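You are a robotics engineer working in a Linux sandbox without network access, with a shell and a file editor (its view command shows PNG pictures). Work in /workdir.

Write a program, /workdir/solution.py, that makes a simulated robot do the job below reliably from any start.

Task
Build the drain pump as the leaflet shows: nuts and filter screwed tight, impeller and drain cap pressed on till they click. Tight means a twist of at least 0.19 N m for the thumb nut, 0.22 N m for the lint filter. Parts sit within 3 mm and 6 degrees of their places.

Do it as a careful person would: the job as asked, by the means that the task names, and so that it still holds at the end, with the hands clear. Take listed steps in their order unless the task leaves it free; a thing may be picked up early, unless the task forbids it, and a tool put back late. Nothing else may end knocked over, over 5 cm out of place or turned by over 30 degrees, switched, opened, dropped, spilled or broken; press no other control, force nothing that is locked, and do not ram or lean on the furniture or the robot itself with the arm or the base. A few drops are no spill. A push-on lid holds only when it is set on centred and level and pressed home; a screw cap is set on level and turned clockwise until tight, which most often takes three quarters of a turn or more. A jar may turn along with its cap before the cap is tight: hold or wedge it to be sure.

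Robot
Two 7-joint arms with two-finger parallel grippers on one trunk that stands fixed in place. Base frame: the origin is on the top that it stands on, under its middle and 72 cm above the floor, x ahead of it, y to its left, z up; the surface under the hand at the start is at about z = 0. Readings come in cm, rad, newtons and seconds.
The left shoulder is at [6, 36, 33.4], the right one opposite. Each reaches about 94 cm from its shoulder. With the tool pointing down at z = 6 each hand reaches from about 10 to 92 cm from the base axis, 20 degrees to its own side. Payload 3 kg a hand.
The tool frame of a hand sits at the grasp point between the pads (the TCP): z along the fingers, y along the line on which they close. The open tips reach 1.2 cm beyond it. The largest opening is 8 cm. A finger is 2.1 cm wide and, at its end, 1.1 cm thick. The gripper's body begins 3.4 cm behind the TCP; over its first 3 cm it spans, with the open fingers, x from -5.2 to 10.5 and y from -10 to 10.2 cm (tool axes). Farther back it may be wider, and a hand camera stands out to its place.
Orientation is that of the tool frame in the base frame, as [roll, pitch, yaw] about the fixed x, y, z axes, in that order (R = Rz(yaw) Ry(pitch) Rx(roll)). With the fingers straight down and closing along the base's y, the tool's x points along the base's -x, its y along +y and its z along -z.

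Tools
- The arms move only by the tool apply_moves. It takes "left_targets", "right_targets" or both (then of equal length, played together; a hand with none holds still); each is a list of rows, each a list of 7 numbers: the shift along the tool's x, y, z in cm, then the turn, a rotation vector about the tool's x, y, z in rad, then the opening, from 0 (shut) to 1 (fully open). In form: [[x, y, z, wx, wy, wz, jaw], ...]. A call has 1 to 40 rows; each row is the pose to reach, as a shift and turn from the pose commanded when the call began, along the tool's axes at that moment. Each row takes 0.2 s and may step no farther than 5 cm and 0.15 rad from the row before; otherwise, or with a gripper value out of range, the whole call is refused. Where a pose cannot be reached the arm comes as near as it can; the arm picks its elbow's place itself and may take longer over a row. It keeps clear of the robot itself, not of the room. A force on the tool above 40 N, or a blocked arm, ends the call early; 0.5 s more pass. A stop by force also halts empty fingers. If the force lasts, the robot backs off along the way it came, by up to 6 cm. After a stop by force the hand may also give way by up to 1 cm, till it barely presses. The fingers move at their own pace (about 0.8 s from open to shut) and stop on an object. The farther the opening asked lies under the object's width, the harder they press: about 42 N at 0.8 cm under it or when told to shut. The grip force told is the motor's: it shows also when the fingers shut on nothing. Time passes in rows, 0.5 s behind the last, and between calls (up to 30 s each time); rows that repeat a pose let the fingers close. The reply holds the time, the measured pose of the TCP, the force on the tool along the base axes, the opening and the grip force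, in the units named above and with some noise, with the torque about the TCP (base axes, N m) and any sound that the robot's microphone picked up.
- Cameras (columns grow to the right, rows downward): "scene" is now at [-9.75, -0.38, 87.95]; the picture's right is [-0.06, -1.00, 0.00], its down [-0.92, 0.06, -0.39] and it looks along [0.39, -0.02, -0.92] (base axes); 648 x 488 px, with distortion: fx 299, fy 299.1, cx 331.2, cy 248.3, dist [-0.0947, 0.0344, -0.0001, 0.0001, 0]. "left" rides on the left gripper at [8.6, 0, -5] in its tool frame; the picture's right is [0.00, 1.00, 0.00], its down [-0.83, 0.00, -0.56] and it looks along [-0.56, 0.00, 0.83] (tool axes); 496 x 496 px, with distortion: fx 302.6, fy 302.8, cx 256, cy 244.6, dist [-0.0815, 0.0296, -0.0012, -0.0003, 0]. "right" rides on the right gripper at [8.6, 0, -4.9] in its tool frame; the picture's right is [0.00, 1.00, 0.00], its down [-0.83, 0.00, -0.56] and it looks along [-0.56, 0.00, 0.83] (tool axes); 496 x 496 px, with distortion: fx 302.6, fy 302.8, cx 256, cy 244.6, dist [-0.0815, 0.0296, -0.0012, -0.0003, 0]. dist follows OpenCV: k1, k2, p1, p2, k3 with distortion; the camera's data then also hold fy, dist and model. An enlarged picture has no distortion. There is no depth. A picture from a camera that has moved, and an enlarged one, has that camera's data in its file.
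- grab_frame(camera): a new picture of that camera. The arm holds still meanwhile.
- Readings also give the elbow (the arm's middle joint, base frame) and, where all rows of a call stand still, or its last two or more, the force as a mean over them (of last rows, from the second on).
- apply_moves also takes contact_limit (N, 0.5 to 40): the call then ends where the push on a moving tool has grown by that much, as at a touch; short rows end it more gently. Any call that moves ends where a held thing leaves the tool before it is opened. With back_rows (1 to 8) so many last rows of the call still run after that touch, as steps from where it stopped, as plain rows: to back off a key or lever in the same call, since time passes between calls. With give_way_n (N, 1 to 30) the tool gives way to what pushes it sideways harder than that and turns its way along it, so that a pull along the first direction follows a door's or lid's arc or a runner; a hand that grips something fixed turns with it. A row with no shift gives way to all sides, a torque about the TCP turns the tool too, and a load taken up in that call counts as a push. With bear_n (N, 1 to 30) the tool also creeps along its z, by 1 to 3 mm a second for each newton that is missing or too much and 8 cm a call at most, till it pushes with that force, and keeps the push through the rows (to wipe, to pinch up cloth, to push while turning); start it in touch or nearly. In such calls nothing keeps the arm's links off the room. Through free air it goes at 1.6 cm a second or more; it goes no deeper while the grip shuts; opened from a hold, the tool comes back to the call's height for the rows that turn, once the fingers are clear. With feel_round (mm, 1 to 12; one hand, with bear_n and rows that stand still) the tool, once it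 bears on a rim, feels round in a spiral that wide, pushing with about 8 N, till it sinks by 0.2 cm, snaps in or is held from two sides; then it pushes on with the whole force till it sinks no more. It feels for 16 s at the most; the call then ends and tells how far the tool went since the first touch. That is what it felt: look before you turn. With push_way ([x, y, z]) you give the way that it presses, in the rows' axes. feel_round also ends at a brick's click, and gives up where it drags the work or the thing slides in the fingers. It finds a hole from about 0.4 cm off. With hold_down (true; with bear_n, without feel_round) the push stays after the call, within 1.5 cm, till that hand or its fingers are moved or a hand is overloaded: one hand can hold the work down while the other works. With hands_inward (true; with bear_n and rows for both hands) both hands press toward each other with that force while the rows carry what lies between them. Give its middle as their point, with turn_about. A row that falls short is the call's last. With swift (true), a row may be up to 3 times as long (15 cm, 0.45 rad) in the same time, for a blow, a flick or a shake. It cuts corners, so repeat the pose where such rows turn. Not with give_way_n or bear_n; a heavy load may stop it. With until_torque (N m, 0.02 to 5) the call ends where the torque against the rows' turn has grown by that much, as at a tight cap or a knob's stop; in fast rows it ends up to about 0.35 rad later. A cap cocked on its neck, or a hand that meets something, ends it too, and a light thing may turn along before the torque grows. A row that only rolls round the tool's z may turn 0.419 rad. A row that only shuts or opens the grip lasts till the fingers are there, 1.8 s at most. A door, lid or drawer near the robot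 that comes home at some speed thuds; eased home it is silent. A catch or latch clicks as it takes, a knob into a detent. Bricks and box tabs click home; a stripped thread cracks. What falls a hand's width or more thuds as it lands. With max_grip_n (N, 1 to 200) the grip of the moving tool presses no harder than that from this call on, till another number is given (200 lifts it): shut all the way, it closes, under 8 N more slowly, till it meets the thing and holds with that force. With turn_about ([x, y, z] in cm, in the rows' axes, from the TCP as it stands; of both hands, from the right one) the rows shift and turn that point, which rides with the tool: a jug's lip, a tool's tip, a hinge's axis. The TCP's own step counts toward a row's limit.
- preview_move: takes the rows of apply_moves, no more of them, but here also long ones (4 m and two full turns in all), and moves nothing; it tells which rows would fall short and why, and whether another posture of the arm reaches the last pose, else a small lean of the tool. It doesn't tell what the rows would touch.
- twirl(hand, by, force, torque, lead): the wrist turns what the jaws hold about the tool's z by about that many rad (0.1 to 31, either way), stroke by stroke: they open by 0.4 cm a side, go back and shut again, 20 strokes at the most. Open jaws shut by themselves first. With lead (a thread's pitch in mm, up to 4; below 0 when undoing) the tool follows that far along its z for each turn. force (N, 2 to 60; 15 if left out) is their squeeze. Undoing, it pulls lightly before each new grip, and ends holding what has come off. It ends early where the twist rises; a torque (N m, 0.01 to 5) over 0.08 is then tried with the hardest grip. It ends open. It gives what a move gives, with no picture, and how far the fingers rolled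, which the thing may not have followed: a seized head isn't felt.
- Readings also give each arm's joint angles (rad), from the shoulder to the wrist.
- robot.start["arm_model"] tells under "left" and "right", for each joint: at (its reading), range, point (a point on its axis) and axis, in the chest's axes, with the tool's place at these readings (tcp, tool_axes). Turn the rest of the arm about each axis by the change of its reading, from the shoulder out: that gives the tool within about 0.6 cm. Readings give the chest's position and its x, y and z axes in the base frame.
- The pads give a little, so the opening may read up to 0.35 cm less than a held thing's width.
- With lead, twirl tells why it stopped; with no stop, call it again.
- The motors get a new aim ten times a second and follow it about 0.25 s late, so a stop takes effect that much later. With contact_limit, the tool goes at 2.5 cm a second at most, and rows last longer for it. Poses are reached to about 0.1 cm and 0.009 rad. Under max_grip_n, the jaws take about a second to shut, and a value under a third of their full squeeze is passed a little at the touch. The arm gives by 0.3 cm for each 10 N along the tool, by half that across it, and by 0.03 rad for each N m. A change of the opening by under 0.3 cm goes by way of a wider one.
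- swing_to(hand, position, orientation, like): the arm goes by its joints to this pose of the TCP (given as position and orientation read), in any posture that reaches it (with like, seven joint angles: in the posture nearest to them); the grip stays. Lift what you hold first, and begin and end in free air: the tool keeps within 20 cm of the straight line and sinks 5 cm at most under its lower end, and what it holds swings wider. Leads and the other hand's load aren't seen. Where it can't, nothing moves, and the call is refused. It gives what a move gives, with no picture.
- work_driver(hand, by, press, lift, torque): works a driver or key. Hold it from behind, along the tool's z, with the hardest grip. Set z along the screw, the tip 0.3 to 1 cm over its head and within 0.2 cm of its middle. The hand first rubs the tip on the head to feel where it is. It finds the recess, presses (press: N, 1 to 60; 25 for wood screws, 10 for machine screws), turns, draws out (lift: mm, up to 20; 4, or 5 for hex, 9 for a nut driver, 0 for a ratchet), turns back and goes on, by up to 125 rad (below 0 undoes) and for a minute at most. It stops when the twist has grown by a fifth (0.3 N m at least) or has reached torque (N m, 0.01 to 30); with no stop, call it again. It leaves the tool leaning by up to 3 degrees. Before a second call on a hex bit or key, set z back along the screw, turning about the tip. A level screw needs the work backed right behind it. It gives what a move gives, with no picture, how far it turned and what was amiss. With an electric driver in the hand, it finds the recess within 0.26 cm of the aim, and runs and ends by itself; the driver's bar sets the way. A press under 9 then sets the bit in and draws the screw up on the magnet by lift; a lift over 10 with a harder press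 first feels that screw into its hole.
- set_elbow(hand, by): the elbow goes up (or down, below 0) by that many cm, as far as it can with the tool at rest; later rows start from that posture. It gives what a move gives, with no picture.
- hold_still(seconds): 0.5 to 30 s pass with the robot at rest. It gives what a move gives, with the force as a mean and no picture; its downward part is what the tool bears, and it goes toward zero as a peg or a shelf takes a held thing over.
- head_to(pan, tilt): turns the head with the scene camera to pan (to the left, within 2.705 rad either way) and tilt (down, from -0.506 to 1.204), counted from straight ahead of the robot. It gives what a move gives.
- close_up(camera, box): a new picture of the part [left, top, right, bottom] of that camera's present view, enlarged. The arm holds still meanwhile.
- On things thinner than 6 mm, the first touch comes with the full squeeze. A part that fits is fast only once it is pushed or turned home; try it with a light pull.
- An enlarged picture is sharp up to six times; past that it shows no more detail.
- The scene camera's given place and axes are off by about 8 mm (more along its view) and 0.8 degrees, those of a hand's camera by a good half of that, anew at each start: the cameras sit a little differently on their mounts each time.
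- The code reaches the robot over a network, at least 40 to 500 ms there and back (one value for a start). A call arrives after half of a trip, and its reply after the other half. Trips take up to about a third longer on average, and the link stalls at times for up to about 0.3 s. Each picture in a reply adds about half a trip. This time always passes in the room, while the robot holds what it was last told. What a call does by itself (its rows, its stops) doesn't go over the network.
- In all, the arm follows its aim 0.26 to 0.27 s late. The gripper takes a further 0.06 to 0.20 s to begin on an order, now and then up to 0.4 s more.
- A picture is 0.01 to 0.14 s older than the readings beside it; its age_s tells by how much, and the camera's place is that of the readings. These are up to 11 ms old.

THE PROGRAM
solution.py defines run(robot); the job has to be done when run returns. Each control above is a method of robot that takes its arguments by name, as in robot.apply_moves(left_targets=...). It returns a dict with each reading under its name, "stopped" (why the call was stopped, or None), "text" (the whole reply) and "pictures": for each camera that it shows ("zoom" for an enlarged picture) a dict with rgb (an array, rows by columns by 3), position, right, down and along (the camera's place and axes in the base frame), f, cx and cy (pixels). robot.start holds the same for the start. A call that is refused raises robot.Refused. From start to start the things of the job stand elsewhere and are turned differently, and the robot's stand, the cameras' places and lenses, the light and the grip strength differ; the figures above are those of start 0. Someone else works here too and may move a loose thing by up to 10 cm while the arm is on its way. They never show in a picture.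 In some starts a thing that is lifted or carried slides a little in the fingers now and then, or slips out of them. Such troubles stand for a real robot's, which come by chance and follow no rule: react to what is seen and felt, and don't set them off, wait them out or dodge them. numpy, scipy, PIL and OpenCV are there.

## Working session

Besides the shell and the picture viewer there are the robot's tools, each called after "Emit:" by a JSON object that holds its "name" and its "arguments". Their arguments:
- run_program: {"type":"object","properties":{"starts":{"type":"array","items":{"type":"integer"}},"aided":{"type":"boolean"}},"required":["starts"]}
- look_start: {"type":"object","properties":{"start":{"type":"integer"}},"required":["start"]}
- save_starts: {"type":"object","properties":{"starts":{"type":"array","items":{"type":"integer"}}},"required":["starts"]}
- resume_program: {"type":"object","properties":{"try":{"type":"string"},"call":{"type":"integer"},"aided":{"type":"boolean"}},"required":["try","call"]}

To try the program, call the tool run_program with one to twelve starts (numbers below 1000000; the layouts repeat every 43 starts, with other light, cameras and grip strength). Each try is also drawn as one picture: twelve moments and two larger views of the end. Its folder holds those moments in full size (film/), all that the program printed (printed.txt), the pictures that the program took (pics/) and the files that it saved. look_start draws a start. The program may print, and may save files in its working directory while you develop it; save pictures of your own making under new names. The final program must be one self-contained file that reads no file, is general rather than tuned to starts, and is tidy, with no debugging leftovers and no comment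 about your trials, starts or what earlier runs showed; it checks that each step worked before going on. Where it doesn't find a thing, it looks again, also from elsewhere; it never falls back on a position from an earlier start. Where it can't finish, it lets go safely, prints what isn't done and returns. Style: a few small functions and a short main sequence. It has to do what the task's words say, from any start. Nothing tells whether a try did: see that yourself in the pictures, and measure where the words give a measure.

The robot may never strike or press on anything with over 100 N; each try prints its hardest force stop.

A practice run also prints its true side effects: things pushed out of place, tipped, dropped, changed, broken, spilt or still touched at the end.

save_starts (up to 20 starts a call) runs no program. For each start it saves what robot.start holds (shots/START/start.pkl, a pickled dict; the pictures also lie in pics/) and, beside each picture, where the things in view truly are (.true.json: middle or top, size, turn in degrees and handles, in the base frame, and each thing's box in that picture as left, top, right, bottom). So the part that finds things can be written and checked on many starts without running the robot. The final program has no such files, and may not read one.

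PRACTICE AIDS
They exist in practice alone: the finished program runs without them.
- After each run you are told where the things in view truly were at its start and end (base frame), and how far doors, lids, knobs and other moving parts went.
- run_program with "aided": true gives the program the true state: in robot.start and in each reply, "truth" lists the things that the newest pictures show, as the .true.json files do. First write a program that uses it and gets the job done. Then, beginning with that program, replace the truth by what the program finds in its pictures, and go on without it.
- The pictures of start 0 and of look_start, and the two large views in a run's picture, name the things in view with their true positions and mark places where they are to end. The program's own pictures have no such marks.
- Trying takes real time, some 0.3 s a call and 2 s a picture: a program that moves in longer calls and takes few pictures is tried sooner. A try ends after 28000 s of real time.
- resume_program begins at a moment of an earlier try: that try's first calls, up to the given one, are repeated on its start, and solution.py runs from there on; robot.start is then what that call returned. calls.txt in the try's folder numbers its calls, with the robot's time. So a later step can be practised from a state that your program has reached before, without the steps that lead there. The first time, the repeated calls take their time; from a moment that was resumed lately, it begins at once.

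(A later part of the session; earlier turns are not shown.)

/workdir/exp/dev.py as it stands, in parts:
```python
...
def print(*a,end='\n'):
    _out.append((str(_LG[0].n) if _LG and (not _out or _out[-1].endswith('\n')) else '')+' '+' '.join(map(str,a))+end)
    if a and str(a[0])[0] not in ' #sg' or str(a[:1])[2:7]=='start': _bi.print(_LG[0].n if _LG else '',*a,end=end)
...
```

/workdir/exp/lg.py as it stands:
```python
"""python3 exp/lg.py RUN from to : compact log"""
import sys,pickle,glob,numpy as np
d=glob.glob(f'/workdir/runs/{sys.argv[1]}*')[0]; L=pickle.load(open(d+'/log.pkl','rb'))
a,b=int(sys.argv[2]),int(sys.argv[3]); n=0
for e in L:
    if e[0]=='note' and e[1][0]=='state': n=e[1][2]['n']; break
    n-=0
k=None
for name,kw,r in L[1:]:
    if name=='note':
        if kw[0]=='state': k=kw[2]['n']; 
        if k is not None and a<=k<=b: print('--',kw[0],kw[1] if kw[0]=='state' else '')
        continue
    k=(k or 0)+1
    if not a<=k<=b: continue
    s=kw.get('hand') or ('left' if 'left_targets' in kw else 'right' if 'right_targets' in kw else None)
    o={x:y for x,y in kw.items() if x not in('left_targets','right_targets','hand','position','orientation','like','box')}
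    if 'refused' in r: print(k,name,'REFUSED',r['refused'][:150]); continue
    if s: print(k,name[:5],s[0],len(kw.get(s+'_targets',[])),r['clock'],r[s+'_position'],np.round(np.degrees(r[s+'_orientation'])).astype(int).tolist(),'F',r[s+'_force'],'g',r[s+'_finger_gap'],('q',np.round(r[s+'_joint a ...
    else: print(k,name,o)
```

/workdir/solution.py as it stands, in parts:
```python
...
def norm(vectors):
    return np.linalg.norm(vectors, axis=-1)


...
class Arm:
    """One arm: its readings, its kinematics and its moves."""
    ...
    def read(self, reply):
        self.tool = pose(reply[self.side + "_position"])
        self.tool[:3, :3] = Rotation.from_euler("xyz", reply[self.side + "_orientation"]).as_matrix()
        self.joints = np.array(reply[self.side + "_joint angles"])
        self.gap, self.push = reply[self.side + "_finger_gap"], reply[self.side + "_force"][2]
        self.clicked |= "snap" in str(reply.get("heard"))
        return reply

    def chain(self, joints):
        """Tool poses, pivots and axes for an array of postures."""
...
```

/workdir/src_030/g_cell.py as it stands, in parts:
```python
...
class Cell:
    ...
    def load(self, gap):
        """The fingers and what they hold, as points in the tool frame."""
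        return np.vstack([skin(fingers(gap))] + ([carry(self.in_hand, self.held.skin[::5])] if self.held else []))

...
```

```bash
cd /workdir; python3 - <<'E'
import pickle,numpy as np
s=pickle.load(open('shots/0/start.pkl','rb'))
for k in ('left','right'):
    m=s['arm_model'][k]; print(k,m)
E
OMP_NUM_THREADS=1 python3 exp/meet.py runs/030_*; python3 exp/lg.py 030_start62 510 545 q | cut -c1-220;python3 exp/lg.py 030_start62 556 562 q | cut -c1-220; python3 exp/lg.py 030_start62 579 583 q | cut -c1-220;  python3 exp/lg.py 030_start62 609 618 q | cut -c1-220
```

```text
left {'at': [0.39479, 0.04712, 0.13125, 1.91724, -0.00663, 1.17757, 0.52849], 'range': [[-2.86234, 2.86234], [-1.72788, 1.72788], [-2.86234, 2.86234], [0.10472, 3.03687], [-2.86234, 2.86234], [-0.57596, 3.12414], [-3.64774, 2.07694]], 'point': [[6.0, 36.0, 0.0], [6.0, 36.0, 0.0], [7.37, 35.43, 31.57], [14.5, 31.29, 31.18], [47.89, 11.86, 24.09], [47.89, 11.86, 24.09], [55.49, 7.42, 13.39]], 'axis': [[0.0, 0.0, -1.0], [0.3847, 0.9231, 0.0], [-0.0435, 0.0181, -0.9989], [0.502, 0.8648, -0.0062], [-0.7977, 0.4658, 0.3831], [0.5043, 0.8636, 0.0], [0.0, 0.0, 1.0]], 'slides': [False, False, False, False, False, False, False], 'tcp': [55.49, 7.42, 3.39], 'tool_axes': [[-1.0, 0.0001, 0.0], [0.0001, 1.0, 0.0], [0.0, 0.0, -1.0]]}
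right {'at': [0.01204, -0.44401, -0.0089, 2.42513, -0.00681, 1.16152, 0.00611], 'range': [[-2.86234, 2.86234], [-1.72788, 1.72788], [-2.86234, 2.86234], [0.10472, 3.03687], [-2.86234, 2.86234], [-0.57596, 3.12414], [-3.64774, 2.07694]], 'point': [[6.0, -36.0, 0.0], [6.0, -36.0, 0.0], [-7.57, -36.16, 28.54], [-0.12, -36.15, 32.08], [38.38, -35.96, 24.33], [38.38, -35.96, 24.33], [47.17, -35.93, 13.62]], 'axis': [[0.0, 0.0, 1.0], [-0.012, 0.9999, 0.0], [-0.4295, -0.0052, 0.903], [-0.004, 1.0, 0.0038], [0.917, 0.0052, -0.3988], [-0.0067, 1.0, -0.0024], [-0.001, -0.0024, -1.0]], 'slides': [False, False, False, False, False, False, False], 'tcp': [47.16, -35.95, 3.62], 'tool_axes': [[-1.0, -0.0007, 0.001], [-0.0007, 1.0, -0.0024], [-0.001, -0.0024, -1.0]]}
start43 156 [ 17.  -10.1  12.2] w5 [ 16.8 -12.6  34.5] w7 [ 16.8 -15.   20.9] | elb:60/40/40/47 fore:26/23/28/35 w5:26/23/30/36 w7:24/27/42/47 hand:16/21/38/43
start43 576 [ 23.9 -32.7   7.8] w5 [ 26.2 -23.8  28.3] w7 [ 24.5 -32.6  17.8] | elb:53/43/43/50 fore:24/24/36/41 w5:24/24/40/42 w7:19/24/49/49 hand:13/21/44/45
start43 592 [ 28.  -33.4  17.5] w5 [ 32.6 -27.5  38.7] w7 [ 29.9 -34.8  27.2] | elb:52/45/45/52 fore:28/27/35/38 w5:28/27/37/38 w7:24/25/45/43 hand:17/18/40/38
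start43 594 [ 25.3 -32.5   7.9] w5 [ 26.3 -23.8  28.6] w7 [ 25.5 -32.5  17.8] | elb:52/41/41/48 fore:24/24/35/40 w5:24/24/39/42 w7:20/25/49/50 hand:13/20/45/45
start46 493 [ 28.9 -33.5  16.2] w5 [ 30.8 -25.7  37.2] w7 [ 29.1 -33.9  26.2] | elb:55/49/49/56 fore:27/26/36/38 w5:27/26/36/38 w7:23/24/45/44 hand:14/16/40/38
start46 502 [ 28.9 -33.6  27.3] w5 [ 30.5 -25.6  48.3] w7 [ 29.1 -33.9  37.3] | elb:54/45/45/52 fore:30/26/29/31 w5:30/26/30/31 w7:24/23/37/35 hand:14/14/31/28
start46 506 [ 28.9 -33.6  34.9] w5 [ 29.8 -25.7  55.9] w7 [ 29.  -34.   44.9] | elb:52/41/41/48 fore:34/25/26/27 w5:34/25/27/27 w7:26/24/32/30 hand:16/14/25/23
start47 496 [ 30.4 -37.6  15.5] w5 [ 35.  -28.4  35.5] w7 [ 32.9 -37.4  25.2] | elb:49/44/45/52 fore:30/30/38/42 w5:30/30/41/42 w7:27/28/49/46 hand:15/18/43/40
start53 260 [ 34.7 -35.8  17.9] w5 [ 34.5 -27.7  38.9] w7 [ 34.9 -36.2  27.9] | elb:51/43/43/50 fore:30/29/35/39 w5:30/29/38/39 w7:29/29/48/45 hand:18/19/41/38
start62 520 [15.6  4.2 21.4] w5 [15.5 13.2 42. ] w7 [15.5 11.4 28.2] | elb:64/42/42/49 fore:26/19/23/29 w5:26/19/23/29 w7:26/26/36/42 hand:21/21/30/37
[[ 6.  36.  33.4]
 [ 6.  36.  33.4]
 [ 3.9 20.4 60.8]
 [ 4.6 27.5 64.9]
 [ 8.5 66.1 58.7]
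 [ 8.5 66.1 58.7]
 [ 9.4 74.8 48. ]]
510 close_up {'camera': 'left'}
511 apply l 3 1415.4 [18.25, 4.27, 23.93] [180, -20, 165] F [-0.3, 0.0, 0.6] g 3.05 ('q', [1.06, -0.36, 0.02, 2.68, 0.29, 1.08, 0.65])  
512 swing l 0 1417.8 [40.46, 25.17, 28.3] [-176, -13, -163] F [-0.3, 0.2, -0.1] g 3.05 ('q', [0.21, -0.42, 0.02, 2.61, 0.2, 1.12, 0.43])  
513 swing l 0 1420.1 [37.39, 57.0, 32.92] [-177, -6, -129] F [-0.2, -0.3, 0.0] g 3.05 ('q', [-0.62, -0.47, -0.01, 2.54, 0.09, 1.16, 0.22])  
514 swing l 0 1422.4 [9.37, 74.91, 38.0] [-180, 0, -95] F [0.8, 0.0, 0.0] g 3.05 ('q', [-1.44, -0.52, -0.04, 2.46, -0.02, 1.2, 0.02])  
515 apply l 2 1423.6 [9.43, 74.82, 38.0] [180, 0, -95] F [-0.5, -0.5, 0.0] g 3.05 ('q', [-1.44, -0.52, -0.04, 2.46, -0.02, 1.2, 0.02])  
516 apply r 1 1425.5 [9.37, -74.89, 37.96] [-180, 0, 95] F [0.3, 0.0, -0.3] g 3.02 ('q', [-1.43, -0.52, -0.05, 2.46, -0.03, 1.2, 0.02])  
517 swing r 0 1428.2 [41.54, -56.46, 32.93] [-178, -16, 154] F [0.0, 0.8, -0.1] g 3.02 ('q', [-0.47, -0.24, -0.03, 2.3, -0.05, 1.36, -0.03])  
518 swing r 0 1430.8 [44.24, -18.16, 27.14] [-178, -32, -147] F [0.0, -0.3, -0.3] g 3.02 ('q', [0.34, 0.04, 0.14, 2.15, -0.09, 1.51, -0.07])  
519 swing_to REFUSED it found no way there; nothing moved
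520 apply r 14 1434.7 [15.55, 4.16, 21.39] [-179, -47, -92] F [0.5, 0.1, 0.0] g 3.02 ('q', [0.84, 0.31, 0.59, 2.05, -0.23, 1.67, 0.02])  
521 apply r 7 1435.9 [15.58, 4.22, 21.21] [-179, -47, -92] F [0.7, 0.4, 0.7] g 3.02 ('q', [0.84, 0.32, 0.59, 2.04, -0.23, 1.66, 0.02])  
522 apply r 1 1437.1 [15.58, 4.22, 21.21] [-179, -47, -92] F [1.1, 0.4, -0.3] g 3.82 ('q', [0.84, 0.32, 0.59, 2.04, -0.23, 1.66, 0.02])  
523 apply r 4 1438.7 [15.52, 4.1, 26.23] [-179, -47, -92] F [-0.2, 0.1, -0.1] g 3.82 ('q', [0.83, 0.23, 0.61, 2.01, -0.2, 1.76, -0.02])  
524 swing r 0 1444.8 [29.88, 12.33, 33.99] [180, 0, 75] F [-0.3, -0.2, -0.6] g 3.82 ('q', [0.72, -0.03, 0.39, 2.09, 0.01, 1.09, -3.35])  
525 apply r 2 1446.0 [29.88, 12.32, 34.05] [-180, 0, 75] F [0.5, 0.4, -0.3] g 3.82 ('q', [0.72, -0.03, 0.39, 2.08, 0.02, 1.09, -3.35])  
526 close_up {'camera': 'right'}
527 swing r 0 1451.6 [13.69, 8.44, 17.94] [-180, 15, 90] F [-0.4, 0.0, 0.0] g 3.82 ('q', [1.37, 0.08, 0.04, 2.36, -0.05, 0.96, -3.26])  
528 apply r 2 1452.8 [13.44, 9.27, 15.75] [-180, 15, 90] F [0.0, -0.2, 0.0] g 3.82 ('q', [1.37, 0.15, 0.05, 2.34, -0.06, 0.91, -3.26])  
529 close_up {'camera': 'right'}
530 apply r 1 1456.9 [13.46, 9.26, 15.75] [180, 15, 90] F [-0.6, -0.4, -0.2] g 3.04 ('q', [1.37, 0.14, 0.05, 2.34, -0.06, 0.91, -3.25])  
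531 swing r 0 1459.2 [13.68, 5.47, 15.04] [180, 18, 2] F [0.6, 0.3, -0.2] g 3.04 ('q', [1.27, 0.02, 0.04, 2.57, 0.48, 0.7, -2.26])  
532 apply r 5 1461.0 [13.73, 5.44, 4.97] [180, 18, 2] F [0.5, 0.2, 0.3] g 3.04 ('q', [1.24, 0.31, 0.11, 2.53, 0.64, 0.47, -2.44])  
533 close_up {'camera': 'right'}
534 apply r 1 1463.7 [13.61, 5.46, 2.22] [180, 19, 2] F [-0.7, -1.2, -0.5] g 3.04 ('q', [1.25, 0.4, 0.11, 2.5, 0.72, 0.43, -2.51]) {'contact_limit': 8} 
535 apply r 2 1465.1 [13.63, 5.38, 1.49] [-180, 18, 2] F [-1.0, 1.1, 0.9] g 3.03 ('q', [1.24, 0.42, 0.12, 2.5, 0.74, 0.39, -2.53]) {'contact_limit': 8} 
536 apply r 2 1466.2 [13.69, 5.43, 1.46] [-180, 18, 2] F [-0.4, -1.0, 4.0] g 2.98 ('q', [1.25, 0.42, 0.11, 2.5, 0.72, 0.4, -2.52])  
537 apply r 1 1467.6 [13.74, 5.47, 1.46] [-180, 18, 2] F [-0.7, -0.1, 2.7] g 1.73 ('q', [1.25, 0.42, 0.11, 2.49, 0.72, 0.4, -2.52])  
538 apply r 2 1468.8 [13.71, 5.37, 4.42] [-180, 18, 2] F [0.1, -0.1, 0.0] g 1.73 ('q', [1.26, 0.33, 0.09, 2.53, 0.66, 0.46, -2.46])  
539 apply r 7 1472.5 [13.69, 5.38, 23.99] [180, 18, 2] F [-0.1, -0.1, -0.3] g 1.73 ('q', [1.22, -0.19, 0.07, 2.53, 0.39, 0.95, -2.15])  
540 swing r 0 1475.5 [17.56, 1.41, 23.54] [180, 0, -67] F [-0.5, -0.3, 1.4] g 0.02 ('q', [0.95, -0.34, 0.33, 2.69, 0.16, 0.78, -0.83])  ped (right hand): the held thing left the tool; the commanded pose is now the measur
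541 apply r 1 1476.7 [17.63, 1.35, 23.55] [180, 0, -66] F [0.2, 0.1, -0.3] g 0.79 ('q', [0.95, -0.35, 0.33, 2.7, 0.16, 0.78, -0.83])  
542 apply r 4 1478.3 [17.59, 1.42, 28.54] [180, 0, -66] F [-0.2, -0.2, -0.1] g 0.79 ('q', [0.96, -0.44, 0.31, 2.63, 0.16, 0.94, -0.84])  
543 swing r 0 1483.3 [30.01, 12.33, 34.08] [-180, 0, 75] F [0.4, 0.6, 0.3] g 0.79 ('q', [1.06, -0.03, 0.05, 2.08, 0.0, 1.09, -3.34])  
544 apply r 2 1484.5 [29.99, 12.26, 34.01] [-180, 0, 75] F [0.5, -0.4, 0.4] g 0.79 ('q', [1.06, -0.03, 0.05, 2.08, 0.0, 1.09, -3.34])  
545 close_up {'camera': 'right'}
556 apply l 1 1513.3 [18.12, 0.29, 17.99] [180, -20, 135] F [0.3, 0.4, 0.3] g 3.05 ('q', [1.12, -0.08, 0.07, 2.56, 0.17, 0.99, 0.29])  
557 swing l 0 1518.2 [14.39, 4.02, 18.01] [180, 19, -23] F [0.2, -0.7, -0.2] g 3.05 ('q', [0.98, -0.27, 0.25, 2.77, 0.38, 0.9, -2.62])  
558 apply l 6 1520.2 [14.43, 4.05, 4.92] [-180, 19, -23] F [0.0, -1.0, -0.1] g 3.05 ('q', [0.98, 0.18, 0.28, 2.76, 0.44, 0.46, -2.7])  
559 close_up {'camera': 'left'}
560 apply l 1 1522.9 [14.4, 4.02, 2.24] [180, 18, -23] F [0.7, -0.4, 0.4] g 3.05 ('q', [0.97, 0.29, 0.29, 2.74, 0.45, 0.37, -2.73]) {'contact_limit': 8} 
561 apply l 2 1524.4 [14.38, 4.0, 1.48] [180, 18, -23] F [-0.6, 0.1, 0.2] g 3.05 ('q', [0.97, 0.32, 0.29, 2.73, 0.45, 0.35, -2.74]) {'contact_limit': 8}  as was asked; the commanded pose now lies on the row's line, as fa
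562 apply l 1 1525.6 [14.37, 4.01, 1.48] [180, 18, -23] F [-0.3, 0.1, 0.7] g 3.83 ('q', [0.97, 0.32, 0.29, 2.73, 0.45, 0.35, -2.74])  
579 apply r 3 1563.4 [14.65, 3.96, 4.91] [180, 19, -23] F [0.1, -1.0, -0.1] g 3.0 ('q', [0.75, 0.33, 0.57, 2.64, 0.69, 0.23, -2.12])  
580 close_up {'camera': 'right'}
581 apply r 1 1566.0 [14.54, 3.91, 2.35] [180, 19, -23] F [-0.7, 0.3, -0.1] g 3.0 ('q', [0.75, 0.43, 0.56, 2.62, 0.68, 0.16, -2.15]) {'contact_limit': 8} 
582 apply r 2 1567.4 [14.54, 3.92, 1.52] [-180, 18, -23] F [-0.4, 1.0, -0.3] g 3.0 ('q', [0.76, 0.46, 0.56, 2.61, 0.68, 0.13, -2.15]) {'contact_limit': 8} at 40 N (the readings are from after the stop); the commanded pos
583 apply r 1 1568.6 [14.54, 3.92, 1.51] [-180, 18, -23] F [-0.2, -0.6, 0.9] g 3.8 ('q', [0.76, 0.46, 0.56, 2.61, 0.68, 0.13, -2.15])  
609 apply r 4 1630.6 [14.56, 4.0, 4.98] [180, -20, 157] F [-0.1, 0.0, 0.0] g 2.99 ('q', [0.79, 0.32, 0.54, 2.63, 0.78, 0.26, 0.94])  
610 close_up {'camera': 'right'}
611 apply r 1 1633.2 [14.62, 3.96, 2.26] [-180, -19, 157] F [-0.6, 0.2, 0.3] g 2.99 ('q', [0.8, 0.42, 0.52, 2.6, 0.78, 0.19, 0.91]) {'contact_limit': 8} 
612 apply r 2 1634.5 [14.45, 3.94, 1.55] [180, -20, 157] F [-0.8, 0.1, 0.3] g 2.99 ('q', [0.78, 0.45, 0.54, 2.6, 0.8, 0.16, 0.88]) {'contact_limit': 8} 
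613 apply r 2 1635.8 [14.54, 3.94, 1.57] [180, -20, 157] F [-0.7, 1.2, 0.4] g 2.99 ('q', [0.78, 0.45, 0.54, 2.6, 0.8, 0.16, 0.88])  
614 apply r 1 1637.4 [14.52, 3.94, 1.56] [180, -19, 157] F [-0.5, 0.3, -0.3] g 1.71 ('q', [0.79, 0.45, 0.54, 2.6, 0.8, 0.15, 0.88])  
615 apply r 3 1638.8 [14.48, 3.96, 4.55] [180, -19, 157] F [0.4, 0.4, -0.4] g 1.71 ('q', [0.8, 0.33, 0.53, 2.63, 0.78, 0.24, 0.94])  
616 apply r 6 1642.3 [14.52, 4.03, 20.85] [180, -19, 157] F [0.0, -0.3, 0.3] g 1.71 ('q', [0.78, -0.24, 0.51, 2.66, 0.68, 0.77, 1.16])  
617 swing r 0 1646.2 [21.3, -1.97, 20.85] [180, 11, -83] F [0.0, 0.0, -0.1] g 0.03 ('q', [0.7, -0.42, 0.5, 2.86, 0.56, 0.56, -0.99])  ped (right hand): the held thing left the tool; the commanded pose is now the measured
618 apply r 1 1647.4 [21.3, -1.97, 20.85] [180, 11, -83] F [-0.8, -0.5, -0.3] g 0.79 ('q', [0.7, -0.42, 0.5, 2.86, 0.56, 0.56, -0.98])  
```

```bash
cd /workdir; ls runs/030_start44 runs/030_start44/film | head -40; python3 exp/lg.py 030_start46 392 408 q | cut -c1-200; sed -n '/ filter t /,$p' runs/030_start46/out.txt | cut -c1-140 | head -12; sed -n '/ right nut t /,$p' runs/030_start53/out.txt | cut -c1-140 | head -40
```

```text
runs/030_start44:
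calls.txt
film
film.png
log.pkl
out.txt
pics
printed.txt
solution.py

runs/030_start44/film:
00_0s.png
01_35s.png
02_59s.png
03_124s.png
04_197s.png
05_276s.png
06_355s.png
07_498s.png
08_744s.png
09_1077s.png
10_1196s.png
11_1353s.png
392 swing l 0 1158.7 [47.16, 30.44, 27.64] [180, 0, 156] F [0.1, -0.1, 0.4] g 6.55 ('q', [0.13, -0.33, 0.0, 2.57, -0.0, 0.9, -0.27])  
393 swing l 0 1160.9 [37.74, 61.41, 32.83] [-180, 0, -149] F [-1.0, 0.5, -0.1] g 6.55 ('q', [-0.65, -0.42, -0.02, 2.52, -0.01, 1.05, -0.13])  
394 swing l 0 1162.9 [9.34, 74.81, 37.98] [180, 0, -95] F [0.1, -0.3, -0.5] g 6.55 ('q', [-1.44, -0.52, -0.04, 2.46, -0.02, 1.2, 0.01])  
395 apply l 2 1163.9 [9.47, 74.9, 38.0] [180, 0, -95] F [0.1, -1.2, 0.4] g 6.55 ('q', [-1.44, -0.52, -0.04, 2.46, -0.02, 1.2, 0.02])  
396 swing r 0 1166.3 [30.61, -63.18, 28.66] [-173, -13, 145] F [0.0, -0.4, 0.3] g 4.75 ('q', [-0.74, -0.38, -0.03, 2.56, -0.18, 1.18, -0.09])  
397 swing r 0 1168.3 [37.9, -42.42, 20.72] [-173, -27, -162] F [-0.1, 0.6, 0.2] g 4.75 ('q', [-0.06, -0.24, 0.01, 2.66, -0.31, 1.14, -0.21])  
398 swing r 0 1170.1 [30.95, -25.0, 14.35] [-180, -40, -105] F [-0.5, 0.0, -0.1] g 4.75 ('q', [0.57, -0.1, 0.08, 2.76, -0.45, 1.11, -0.32])  
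399 apply r 2 1171.1 [30.92, -24.99, 14.2] [180, -40, -105] F [-0.7, 0.7, 0.5] g 4.75 ('q', [0.57, -0.1, 0.08, 2.76, -0.44, 1.11, -0.33])  
400 close_up {'camera': 'right'}
401 apply r 2 1178.5 [33.64, -23.01, 18.28] [180, -40, -105] F [-0.6, 0.1, 0.6] g 6.98 ('q', [0.57, -0.12, 0.09, 2.64, -0.41, 1.24, -0.39])  
402 swing r 0 1180.2 [31.44, -28.71, 16.6] [174, -34, 169] F [0.1, 1.1, -0.5] g 6.98 ('q', [0.01, -0.22, 0.1, 2.78, 0.32, 1.15, 0.11])  
403 swing r 0 1182.0 [36.28, -37.63, 17.94] [-180, -48, 75] F [-0.3, -0.9, 0.0] g 6.98 ('q', [-0.59, -0.31, 0.16, 2.91, 1.05, 1.08, 0.6])  
404 apply r 6 1184.2 [29.64, -34.89, 9.81] [-180, -48, 75] F [-0.8, -0.7, -0.4] g 6.98 ('q', [-1.72, -0.66, 1.48, 3.03, 1.56, 1.5, 0.18])  
405 apply r 1 1185.1 [29.63, -34.9, 9.81] [-180, -48, 75] F [0.1, 0.0, -0.2] g 7.74 ('q', [-1.72, -0.66, 1.48, 3.03, 1.56, 1.5, 0.18])  
406 apply r 4 1185.9 [29.74, -34.97, 10.24] [-180, -48, 75] F [0.0, 0.0, 0.7] g 7.74 ('q', [-1.7, -0.75, 1.48, 3.03, 1.57, 1.58, 0.19])  
407 swing r 0 1189.0 [32.43, -22.17, 19.27] [142, -5, -153] F [1.2, 1.0, -0.2] g 7.74 ('q', [-0.74, -0.55, 0.93, 2.82, 1.02, 1.37, -1.0])  
408 swing r 0 1191.4 [32.07, -11.11, 27.95] [175, 20, -37] F [0.3, 0.2, 0.5] g 7.74 ('q', [0.13, -0.44, 0.47, 2.59, 0.51, 1.23, -2.22])  
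391 # 391 filter t 1153.6
400    far 0.64 [ 28.52 -34.13   2.59] 74
404 Trying again: the right arm falls short
411    refind 0.64 [30.27  2.25  1.02] -1.36
414    far 0.67 [ 28.5  -34.15   2.63] 73
418 Trying again: the right arm falls short
426    refind 0.65 [30.26  2.21  1.02] -1.36
430    far 0.61 [ 28.61 -34.08   2.82] 74
433 Trying again: the right arm falls short
440    refind 0.64 [30.28  2.23  1.02] -1.38
443    far 0.68 [ 28.51 -34.13   2.65] 73
447 Trying again: the right arm falls short
344 # 344 right nut t 817.5
351    candidate 0.12 [ 35.08 -10.64   3.26] 0
351    candidate 0.06 [ 46.05 -27.14   1.2 ] 0
351    candidate 0.34 [ 45.85 -24.46   2.22] 58
351    candidate 0.34 [ 35.8  -11.07   2.82] 96
361    candidate 0.22 [ 7.77 -1.84  1.2 ] 0
361    candidate 0.20 [7.75 1.77 1.2 ] 0
361    candidate 0.50 [ 7.98 -1.2   1.15] 77
366    far 0.37 [ 6.73 -0.2   1.09] 68
369    far 0.18 [ 6.11 -1.54  1.2 ] 0
369    candidate 0.42 [5.86 2.96 1.21] 89
378    far 0.37 [ 6.33 -0.43  1.2 ] 69
381    far 0.31 [6.37 1.32 1.08] 71
389    candidate 0.07 [ 44.02 -29.14   2.3 ] 8
389    candidate 0.00 [50.66 -9.22  1.2 ] 0
389    candidate 0.45 [ 49.57 -11.38   1.17] 89
392    far 0.47 [ 49.36 -11.63   1.26] 90
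396    far 0.45 [ 49.25 -12.25   1.13] 86
396    candidate 0.34 [ 47.2  -26.64   2.23] 72
400    candidate 0.45 [ 30.08 -14.03   3.25] 0
403    far 0.79 [ 27.45 -18.12   3.14] 67
403 Trying again: there is no room for the fingers at the right nut
409    refind 0.56 [ 30.36 -17.85   1.05] -0.54
412    far 0.00 [ 27.45 -18.12   3.14] 67
416    far 0.60 [ 29.7  -22.42   3.22] 95
416 Trying again: there is no room for the fingers at the right nut
422    refind 0.58 [ 30.39 -17.86   1.05] -0.36
425    far 0.89 [ 30.21 -21.88   3.21] 89
425 Trying again: there is no room for the fingers at the right nut
430    refind 0.56 [ 30.36 -17.84   1.05] -0.39
433    far 0.25 [ 32.31 -24.45   3.34] 19
437    far 0.69 [ 30.01 -21.74   3.13] 90
437 Trying again: there is no room for the fingers at the right nut
442    refind 0.57 [ 30.36 -17.85   1.05] -0.43
445    far 0.64 [ 28.07 -20.88   3.16] 79
449    far 0.58 [ 29.55 -21.7    3.3 ] 90
449 Trying again: there is no room for the fingers at the right nut
454    refind 0.57 [ 30.37 -17.81   1.05] -0.43
457    far 0.59 [ 30.42 -22.57   3.21] 90
461    far 0.35 [ 26.85 -20.97   3.26] 179
```

```bash
cd /workdir; python3 - <<'E'
import json,glob
for n in range(20):
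    T={}
    for f in glob.glob(f'shots/{n}/pics/000_*.true.json'):
        d=json.load(open(f)); d=d if isinstance(d,list) else d['things']
        for t in d: T[(t['name'],tuple(t['centre']))]=t
    print(n,' '.join('%s(%d,%d%s)'%(t['name'].split()[-1][:4] if 'seal' not in t['name'] else t['name'][:3],t['centre'][0],t['centre'][1],',t%d'%t['tilt'] if t.get('tilt') else '') for t in T.values() if 'leaf' not in t['name']))
E
head -16 runs/030_start53/out.txt; sed -n '/^457 /,$p' runs/030_start53/out.txt | cut -c1-120 | grep -v candid | head -30
```

```text
0 roto(13,13) bear(42,31) sha(14,-8,t36) red(28,23) hous(33,-14) gre(35,27) nut(29,-25) nut(23,-32) impe(14,-1,t23) filt(19,-24) cap(42,0,t90) moto(26,2)
1 roto(27,-6) bear(18,6) sha(18,23) red(33,33) hous(38,-4) gre(40,37) nut(30,0) nut(19,-1) impe(21,11) filt(38,-17) cap(26,-21) moto(31,12) boar(32,12)
2 roto(20,14) bear(43,22) sha(36,21) red(33,28) hous(24,-12) gre(40,32) nut(25,24) nut(36,-19) impe(41,40) filt(25,-27) cap(41,8) moto(31,7) boar(32,7)
3 roto(41,-6) bear(27,13) sha(40,8) red(33,23) hous(40,-18) gre(40,27) nut(18,-16) nut(31,-12) impe(17,14) filt(28,-34,t75) cap(15,-4) moto(31,2) boar(32,2)
4 roto(43,-10) bear(18,-9,t37) sha(33,33) red(33,18) hous(37,-25) gre(40,22) nut(17,-16) nut(18,8) impe(19,17,t23) filt(27,-38) cap(27,-19) moto(31,-3)
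5 roto(22,30) bear(28,31) sha(22,-3) red(33,23) hous(38,-14) gre(40,27) nut(44,11) nut(17,-16) impe(21,25) filt(43,-26) cap(23,-27) moto(31,2) boar(32,2)
6 roto(48,27) bear(14,5) sha(23,8) red(33,18) hous(38,-19) gre(40,22) nut(34,10) nut(43,-3) impe(30,27) filt(24,-36) cap(40,-32) moto(31,-3) boar(32,-3)
7 roto(15,-15) bear(16,10) sha(16,0) red(28,18) hous(31,-23) gre(35,22) nut(13,2) nut(28,-37) impe(19,20) filt(21,-36) cap(35,-9) moto(26,-3) boar(27,-3)
8 roto(44,10) bear(20,3) sha(49,22) red(33,18) hous(32,-21) gre(40,22) nut(21,-13) nut(43,-5) impe(15,15) filt(49,-36,t75) cap(43,-20) moto(31,-3) boar(32,-3)
9 roto(46,24) bear(44,-12) sha(15,11) red(33,13) hous(38,-24) gre(40,17) nut(15,-14) nut(12,-17,t90) impe(49,17) filt(24,-38) cap(24,-25)
10 roto(43,16) bear(44,-2) sha(34,-3) red(33,3) hous(38,-36) gre(40,7) nut(19,-28) impe(17,-2) cap(40,-50) moto(31,-18) boar(32,-18)
11 roto(43,15) bear(25,30) sha(39,17) red(33,23) hous(36,-18) gre(40,27) nut(44,-3) nut(20,-24) impe(15,17) filt(27,-32) cap(17,-2) moto(31,2) boar(32,2)
12 roto(18,8) bear(18,32,t90) sha(54,35) red(33,33) hous(37,-5) gre(40,37) nut(25,-6) nut(18,14) impe(27,41) filt(39,-17) cap(15,-11) moto(31,12) boar(32,12)
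13 roto(17,23) bear(33,34,t12) sha(16,-16) red(33,23) hous(38,-14) gre(40,27) nut(17,16) nut(19,-6) impe(27,-10) filt(15,3,t75) cap(15,-21) moto(31,2)
14 roto(28,30) bear(18,-1) sha(45,2,t51) red(33,23) hous(38,-14) gre(40,27) nut(37,-24) nut(20,7) impe(21,15) filt(20,-31) cap(43,-26) moto(31,2) boar(32,2)
15 roto(43,17) bear(43,-1) sha(26,31) red(33,23) hous(33,-16) gre(40,27) nut(43,-19) nut(26,-30) impe(43,9) filt(15,-8) cap(43,-9) moto(31,2) boar(32,2)
16 roto(23,18) bear(15,25) sha(30,-1) red(33,33) hous(38,-4) gre(40,37) nut(44,9) nut(16,6) impe(21,12) filt(28,-9) cap(41,-14) moto(31,12) boar(32,12)
17 roto(48,31) bear(22,12) sha(13,-15) red(33,23) hous(38,-14) gre(40,27) nut(15,-7) nut(13,-12,t90) impe(41,19) filt(36,-25) cap(44,-4) moto(31,2) boar(32,2)
18 roto(16,11) bear(41,-7) sha(20,0) red(33,23) hous(31,-20) gre(40,27) nut(17,-17) nut(21,10) impe(18,6,t17) filt(16,-10) cap(42,5) moto(31,2) boar(32,2)
19 roto(15,18) bear(45,44,t12) sha(23,15) red(33,33) hous(35,-7) gre(40,37) nut(14,-16,t180) nut(17,6) impe(25,24) filt(39,-23,t75) cap(16,0,t180)
13    survey 0.68
25    calib left 0.62 [ 30.52 -18.08   1.02] 0.05
41    calib right 0.65 [ 30.57 -17.99   1.05] 0.23
41    noted bearing 0.61 [44.32 -2.67  1.88] 0
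41    noted shaft seal 0.68 [34.96 -3.44  1.51] 0
41    noted impeller 0.74 [17.73 -2.52  0.95] 0
41    noted red seal 0.92 [33.57  3.72  2.06] 0
41    noted housing 0.67 [ 38.37 -36.84   5.13] 0
41    noted left nut 0.61 [ 19.12 -28.87   1.2 ] 0
41    noted green seal 0.81 [41.04  7.29  2.07] 0
41    noted drain cap 0.86 [ 40.62 -50.5    1.  ] 0
41    noted rotor 0.82 [43.31 16.91  3.49] 0
41 # 41 rotor t 81.9
45    far 0.69 [43.21 16.54  3.49] 0
48    near 0.59 0.53 [43.22 16.54  3.49] 0 right final -80
55    gap 0.69 0.74
457    far 0.59 [ 30.42 -22.57   3.21] 90
461    far 0.35 [ 26.85 -20.97   3.26] 179
481    far 0.25 [3.95 4.29 1.2 ] 93
484    far 0.29 [6.41 1.31 1.09] 71
496    far 0.51 [ 33.88 -21.1    2.48] 18
500    far 0.47 [ 29.95 -21.89   3.3 ] 176
504    far 0.41 [ 24.43 -11.39   2.15] 77
508    far 0.32 [ 21.32 -11.71   2.08] 86
515    far 0.48 [ 30.92 -14.01   3.11] 91
519    far 0.26 [ 30.26 -14.61   3.37] 179
526    far 0.46 [ 26.85 -11.3    2.44] 84
529    far 0.40 [ 26.84 -11.28   2.33] 83
538    far 0.70 [ 22.31 -52.48   1.2 ] 0
541    near 0.50 0.69 [ 22.31 -52.53   1.2 ] 0 right cross 105
544    gap 2.42 2.45
549    set up [ 39.95 -36.09   2.35] 0 0.00
564    far 0.73 [ 39.95 -36.1    2.27] 0
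567    near 0.70 0.76 [ 39.94 -36.12   2.27] 0 left final 120
572    gap 2.39 2.45
573 # 573 right nut held t 1464.6
578    held 0.83 [-0.   -0.07 -0.03] [ 0.03  0.22 -0.  ]
579    motor 0.42 [-0.09 -0.1  -0.  ] -0.50  
581    held 0.83 [ 0.04 -0.   -0.04] [ 0.01  0.06 -0.  ]
582    motor 0.42 [-0.1 -0.1 -0. ] -0.53  
589    down 0.62 [-0.09 -4.8  14.72] t0.3
589 # 589 right nut in t 1483.7
590    twirl 18.01 12.008 5 3.82 None 
591    twirl 17.85 12.008 5 3.76 None 
592    twirl 17.76 12.008 6 3.76 None 
593    twirl 17.98 12.008 6 3.71 None 
```

View /workdir/runs/030_start53/film.png

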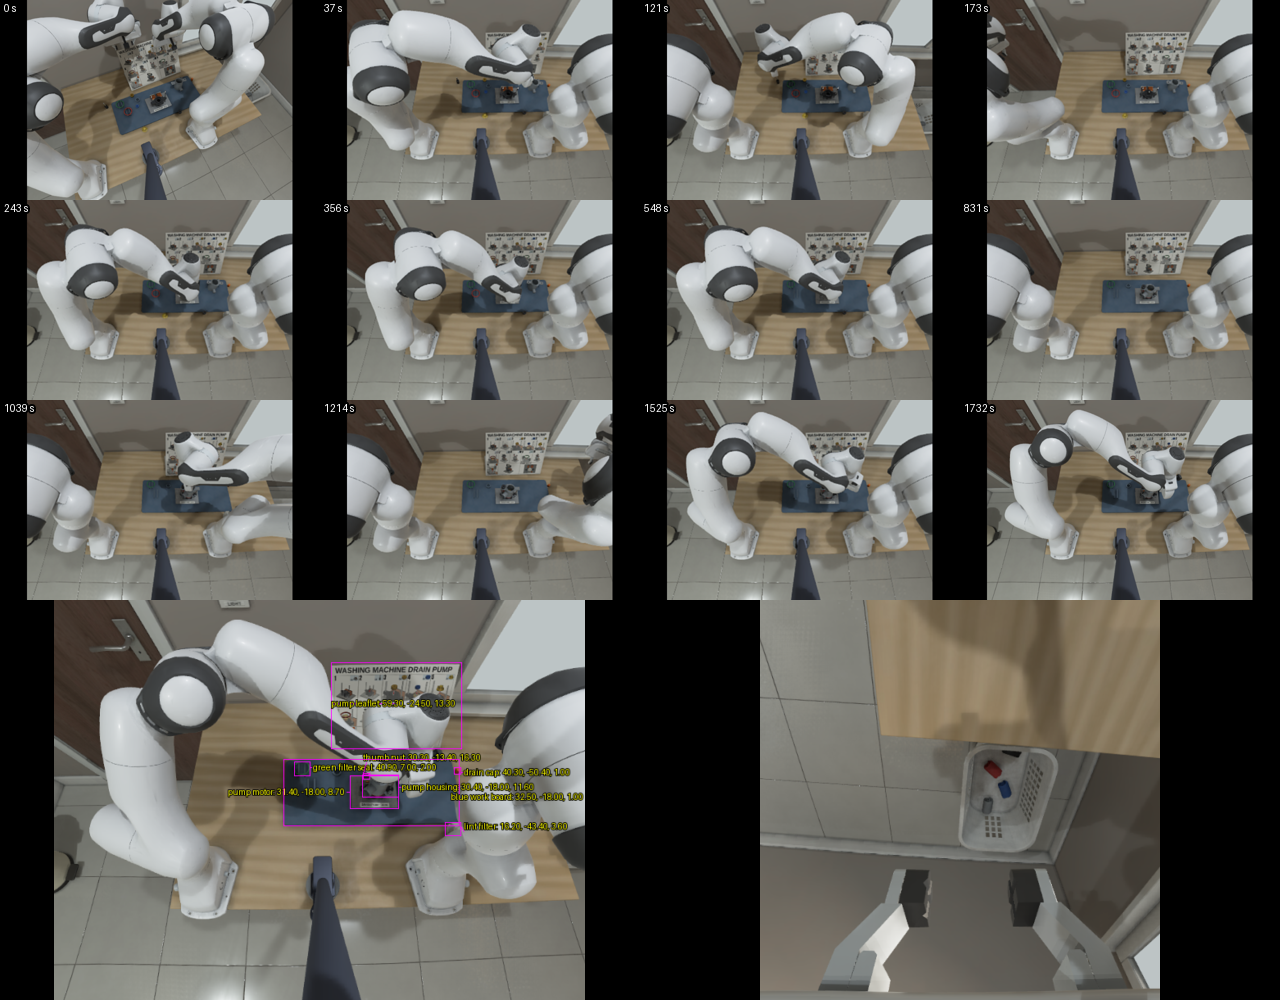

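```bash
cd /workdir; cat > /tmp/a.py <<'E'
import pickle,numpy as np,sys
G={}; exec(open('/workdir/solution.py').read(),G); globals().update(G)
np.set_printoptions(precision=2,suppress=True,linewidth=200)
import builtins; print=builtins.print
import glob
for d in sorted(glob.glob('runs/030_*')):
    L=[e for e in pickle.load(open(d+'/log.pkl','rb')) if e[0]!='note']
    class R: start=L[0][2]
    A={s:Arm(R,s) for s in('left','right')}
    for i,(n,kw,r) in enumerate(L):
        if 'refused' in r:
            a=A[kw['hand']]; q=np.array(kw['like']); P=a.chain(q[None])[1][0]
            print(d[-7:],i,a.side,a.tool[:3,3],a.joints,'->',np.array(kw['position']),q,'w5',P[4])
        elif 'left_position' in r:
            for a in A.values(): a.read(r)
a=A['right']
for q4 in (2.5,2.6,2.7,2.8,2.85,2.9,2.96,3.03):
    P=a.chain(np.array([[0,0,0,q4,0,1,0.]]))[1][0]; print(q4,norm(P[4]-P[0]).round(1),end='; ')
E
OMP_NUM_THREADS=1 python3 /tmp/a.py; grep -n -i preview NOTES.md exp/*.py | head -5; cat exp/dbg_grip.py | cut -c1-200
```

```text
start43 155 left [14.06 -8.14 11.83] [ 1.01  0.14  0.36  2.57 -0.1   0.45  1.45] -> [ 17.83 -10.62  12.  ] [ 1.48  0.45 -0.07  2.01 -0.22  1.28 -0.29] w5 [ 13.94 -15.28  33.66]
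start43 159 left [ 17.03 -10.07  12.14] [ 0.92  0.43  0.47  2.09 -0.31  1.2   0.21] -> [ 17.36 -10.     9.  ] [ 1.09  0.32  0.38  2.4  -1.23  0.8  -0.64] w5 [10.74 -4.71 29.84]
start43 570 left [ 34.84 -13.55  32.18] [ 0.95  0.09  0.07  1.98  0.12  1.09 -0.91] -> [ 26.46 -32.1   15.69] [ 1.15  0.71  0.09  1.49  0.24  0.98 -1.8 ] w5 [ 27.59 -22.91  36.19]
start43 575 left [ 26.34 -32.08  15.75] [ 0.67  0.85  0.72  1.49 -0.31  0.99 -1.49] -> [ 23.07 -33.03   5.4 ] [ 1.33  0.87  0.    1.5   0.    0.78 -1.64] w5 [ 20.96 -24.47  26.1 ]
start43 586 left [ 28.93 -18.6   31.19] [ 1.11  0.19  0.03  1.86  0.1   1.17 -1.39] -> [ 26.82 -34.03  15.69] [ 1.19  0.87  0.07  1.18  0.17  1.24 -2.24] w5 [ 28.71 -27.37  37.09]
start43 591 left [ 31.49 -33.55  20.93] [ 0.58  1.37  1.46  0.97 -1.09  1.66 -1.84] -> [ 24.03 -33.08  13.48] [ 0.86  1.04  0.73  1.16 -0.54  1.37 -2.01] w5 [ 26.41 -28.52  35.38]
start44 252 right [38.96 13.84 33.89] [ 0.9   0.15  0.09  1.86 -0.01  1.14  0.34] -> [33.75 33.55 16.99] [ 1.19  0.81 -0.    1.27 -0.    1.06  0.67] w5 [30.49 25.37 37.69]
start46 492 left [ 28.83 -34.03  17.85] [ 0.53  1.25  1.29  1.27 -1.18  1.42  1.19] -> [ 29.72 -30.78   6.42] [ 0.88  1.15  0.63  1.07 -0.62  1.4   0.29] w5 [ 29.95 -28.28  28.78]
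start46 494 left [ 28.94 -33.53  16.22] [ 0.5   1.48  1.55  1.25 -1.46  1.61  1.13] -> [ 33.9  -35.03  15.  ] [ 1.24  1.06 -0.04  0.86 -0.07  1.37 -0.6 ] w5 [ 30.03 -30.28  36.64]
start47 495 left [ 31.94 -37.32  17.78] [1.1  1.   0.11 0.92 0.26 1.29 1.34] -> [ 27.27 -38.64  10.19] [1.29 1.03 0.   1.06 0.   1.06 0.47] w5 [ 24.87 -30.17  30.89]
start52 340 left [24.55 11.93  5.7 ] [ 0.89  0.1   0.02  2.86 -1.89  0.4  -3.51] -> [25.95 11.99  5.66] [ 1.28  0.18 -0.1   2.83 -1.57  0.81 -0.18] w5 [16.29 10.99 25.95]
start53 248 left [ 38.72 -36.77  12.09] [ 0.87  1.26  0.69  0.73 -0.68  1.31 -0.76] -> [ 36.68 -35.99  12.  ] [ 1.17  1.04 -0.    0.99 -0.    1.12 -0.66] w5 [ 33.22 -27.99  32.73]
start53 255 left [ 37.18 -35.95  14.89] [ 0.73  1.22  0.94  0.92 -0.9   1.34 -0.38] -> [ 35.78 -35.98  20.11] [ 1.18  0.92 -0.    0.99 -0.    1.23 -3.27] w5 [ 32.41 -27.85  40.81]
start53 259 left [ 35.77 -36.04  20.01] [ 0.68  1.24  1.16  0.93 -1.06  1.47 -2.95] -> [ 32.04 -35.47  12.15] [ 0.92  1.12  0.58  0.95 -0.53  1.32 -3.15] w5 [ 31.58 -29.04  33.69]
start53 261 left [ 34.73 -35.79  17.87] [ 0.69  1.26  1.15  0.93 -1.05  1.48 -2.96] -> [ 36.92 -36.08  15.  ] [ 1.17  1.    0.    0.98  0.    1.16 -3.35] w5 [ 33.45 -27.99  35.7 ]
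start53 273 left [ 38.65 -36.14  14.98] [ 0.71  1.33  1.12  0.81 -1.08  1.43 -3.08] -> [ 33.19 -22.01  30.95] [ 0.75  0.4   0.56  1.64 -0.54  1.31 -1.54] w5 [ 26.61 -17.31  51.94]
start53 574 left [ 39.98 -36.17   6.37] [ 1.11  1.26  0.05  0.73 -0.05  1.16  0.1 ] -> [ 35.8  -32.38  16.09] [ 1.14  0.81  0.03  1.29 -0.03  1.04  0.11] w5 [ 32.33 -24.39  36.83]
start62 199 right [30.57 12.1  21.06] [ 1.05  0.14  0.05  2.23 -0.01  0.78 -0.66] -> [33.49 33.65 21.  ] [ 1.19  0.76  0.    1.25  0.    1.13 -1.42] w5 [30.26 25.46 41.7 ]
start62 204 right [33.54 33.68 17.01] [ 0.67  1.    0.83  1.23 -0.72  1.2  -1.1 ] -> [33.29 33.68  9.  ] [ 1.12  0.92  0.07  1.31  0.13  0.91 -1.53] w5 [31.96 24.28 29.4 ]
start62 519 right [ 44.24 -18.16  27.14] [ 0.34  0.04  0.14  2.15 -0.09  1.51 -0.07] -> [13.41  5.73 21.  ] [ 1.49  0.31 -0.03  1.99 -0.11  1.67 -0.13] w5 [11.83 15.22 41.34]
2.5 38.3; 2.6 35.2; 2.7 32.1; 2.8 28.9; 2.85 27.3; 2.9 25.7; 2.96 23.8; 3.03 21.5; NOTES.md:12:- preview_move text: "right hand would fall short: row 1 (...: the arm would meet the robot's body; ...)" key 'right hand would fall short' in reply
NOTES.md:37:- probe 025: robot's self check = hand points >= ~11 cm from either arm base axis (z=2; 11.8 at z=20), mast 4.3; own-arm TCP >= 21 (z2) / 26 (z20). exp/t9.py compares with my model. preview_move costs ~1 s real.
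exp/e13.py:22:                    try: robot.preview_move(right_targets=rows)
exp/e3.py:5:        r=robot.preview_move(right_targets=R.rows(np.array(P),down(180),1,step=100,turn=10)); print({k:v for k,v in r.items() if k in('text','stopped')})
import sys
src=open('/workdir/exp/fk2.py').read().split("for n in args:")[0]
exec(src)
np.set_printoptions(precision=1,suppress=True,linewidth=170)
n,k=args[0],int(args[1]); f=Fake(n); lg=G['_Log'](f); cell=g.Cell(lg); survey(cell)
for p in cell.parts[:k]: p.mounted=True
part=cell.parts[k]; print(part.name,part.centre(),part.tilt,g.heading(part.place[:3,2]))
load=g.skin(g.fingers(part.girth[2]+1.2))
for arm in cell.arms:
    room=cell.room(arm,part); ch=list(g.cross_grips(part,room)); T=np.array([t for t,_ in ch]); rows=[]
    for sw in 0,.6,-.6:
        q,ok=arm.solve(T,swivel=sw); tools,piv,_=arm.chain(q)
        hand=g.carry(tools,np.vstack([g.HAND*[1,-arm.outward,1],load]))
        base=np.linalg.norm(np.abs(hand[...,:2])-(6,36),axis=2).min(1)
        r2=g.Room([g.carry(cell.board,g.skin(g.BOARD+g.RAILS+g.CUP)),g.carry(cell.motor,g.skin(cell.pump()+g.COILS))]+[g.carry(p.place,p.skin) for p in cell.loose(part)],89)
        hr=r2.headroom(arm,q,.25,load); wr=g.norm((piv[:,5]-arm.pivots[0])[:,:2])
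        for i in range(len(T)):
            if sw==0 and hr[i]>-3 and base[i]>10 and ok[i]: rows.append((base[i],'%s sw%.1f yaw %4.0f pitch %3.0f ok %d wrist %.0f base %.1f room %.2f all %.1f q %s'%(arm.side,sw,g.heading(T[i][:3,0])
    for _,r in sorted(set(rows))[::-1][:22]: print(r)
```

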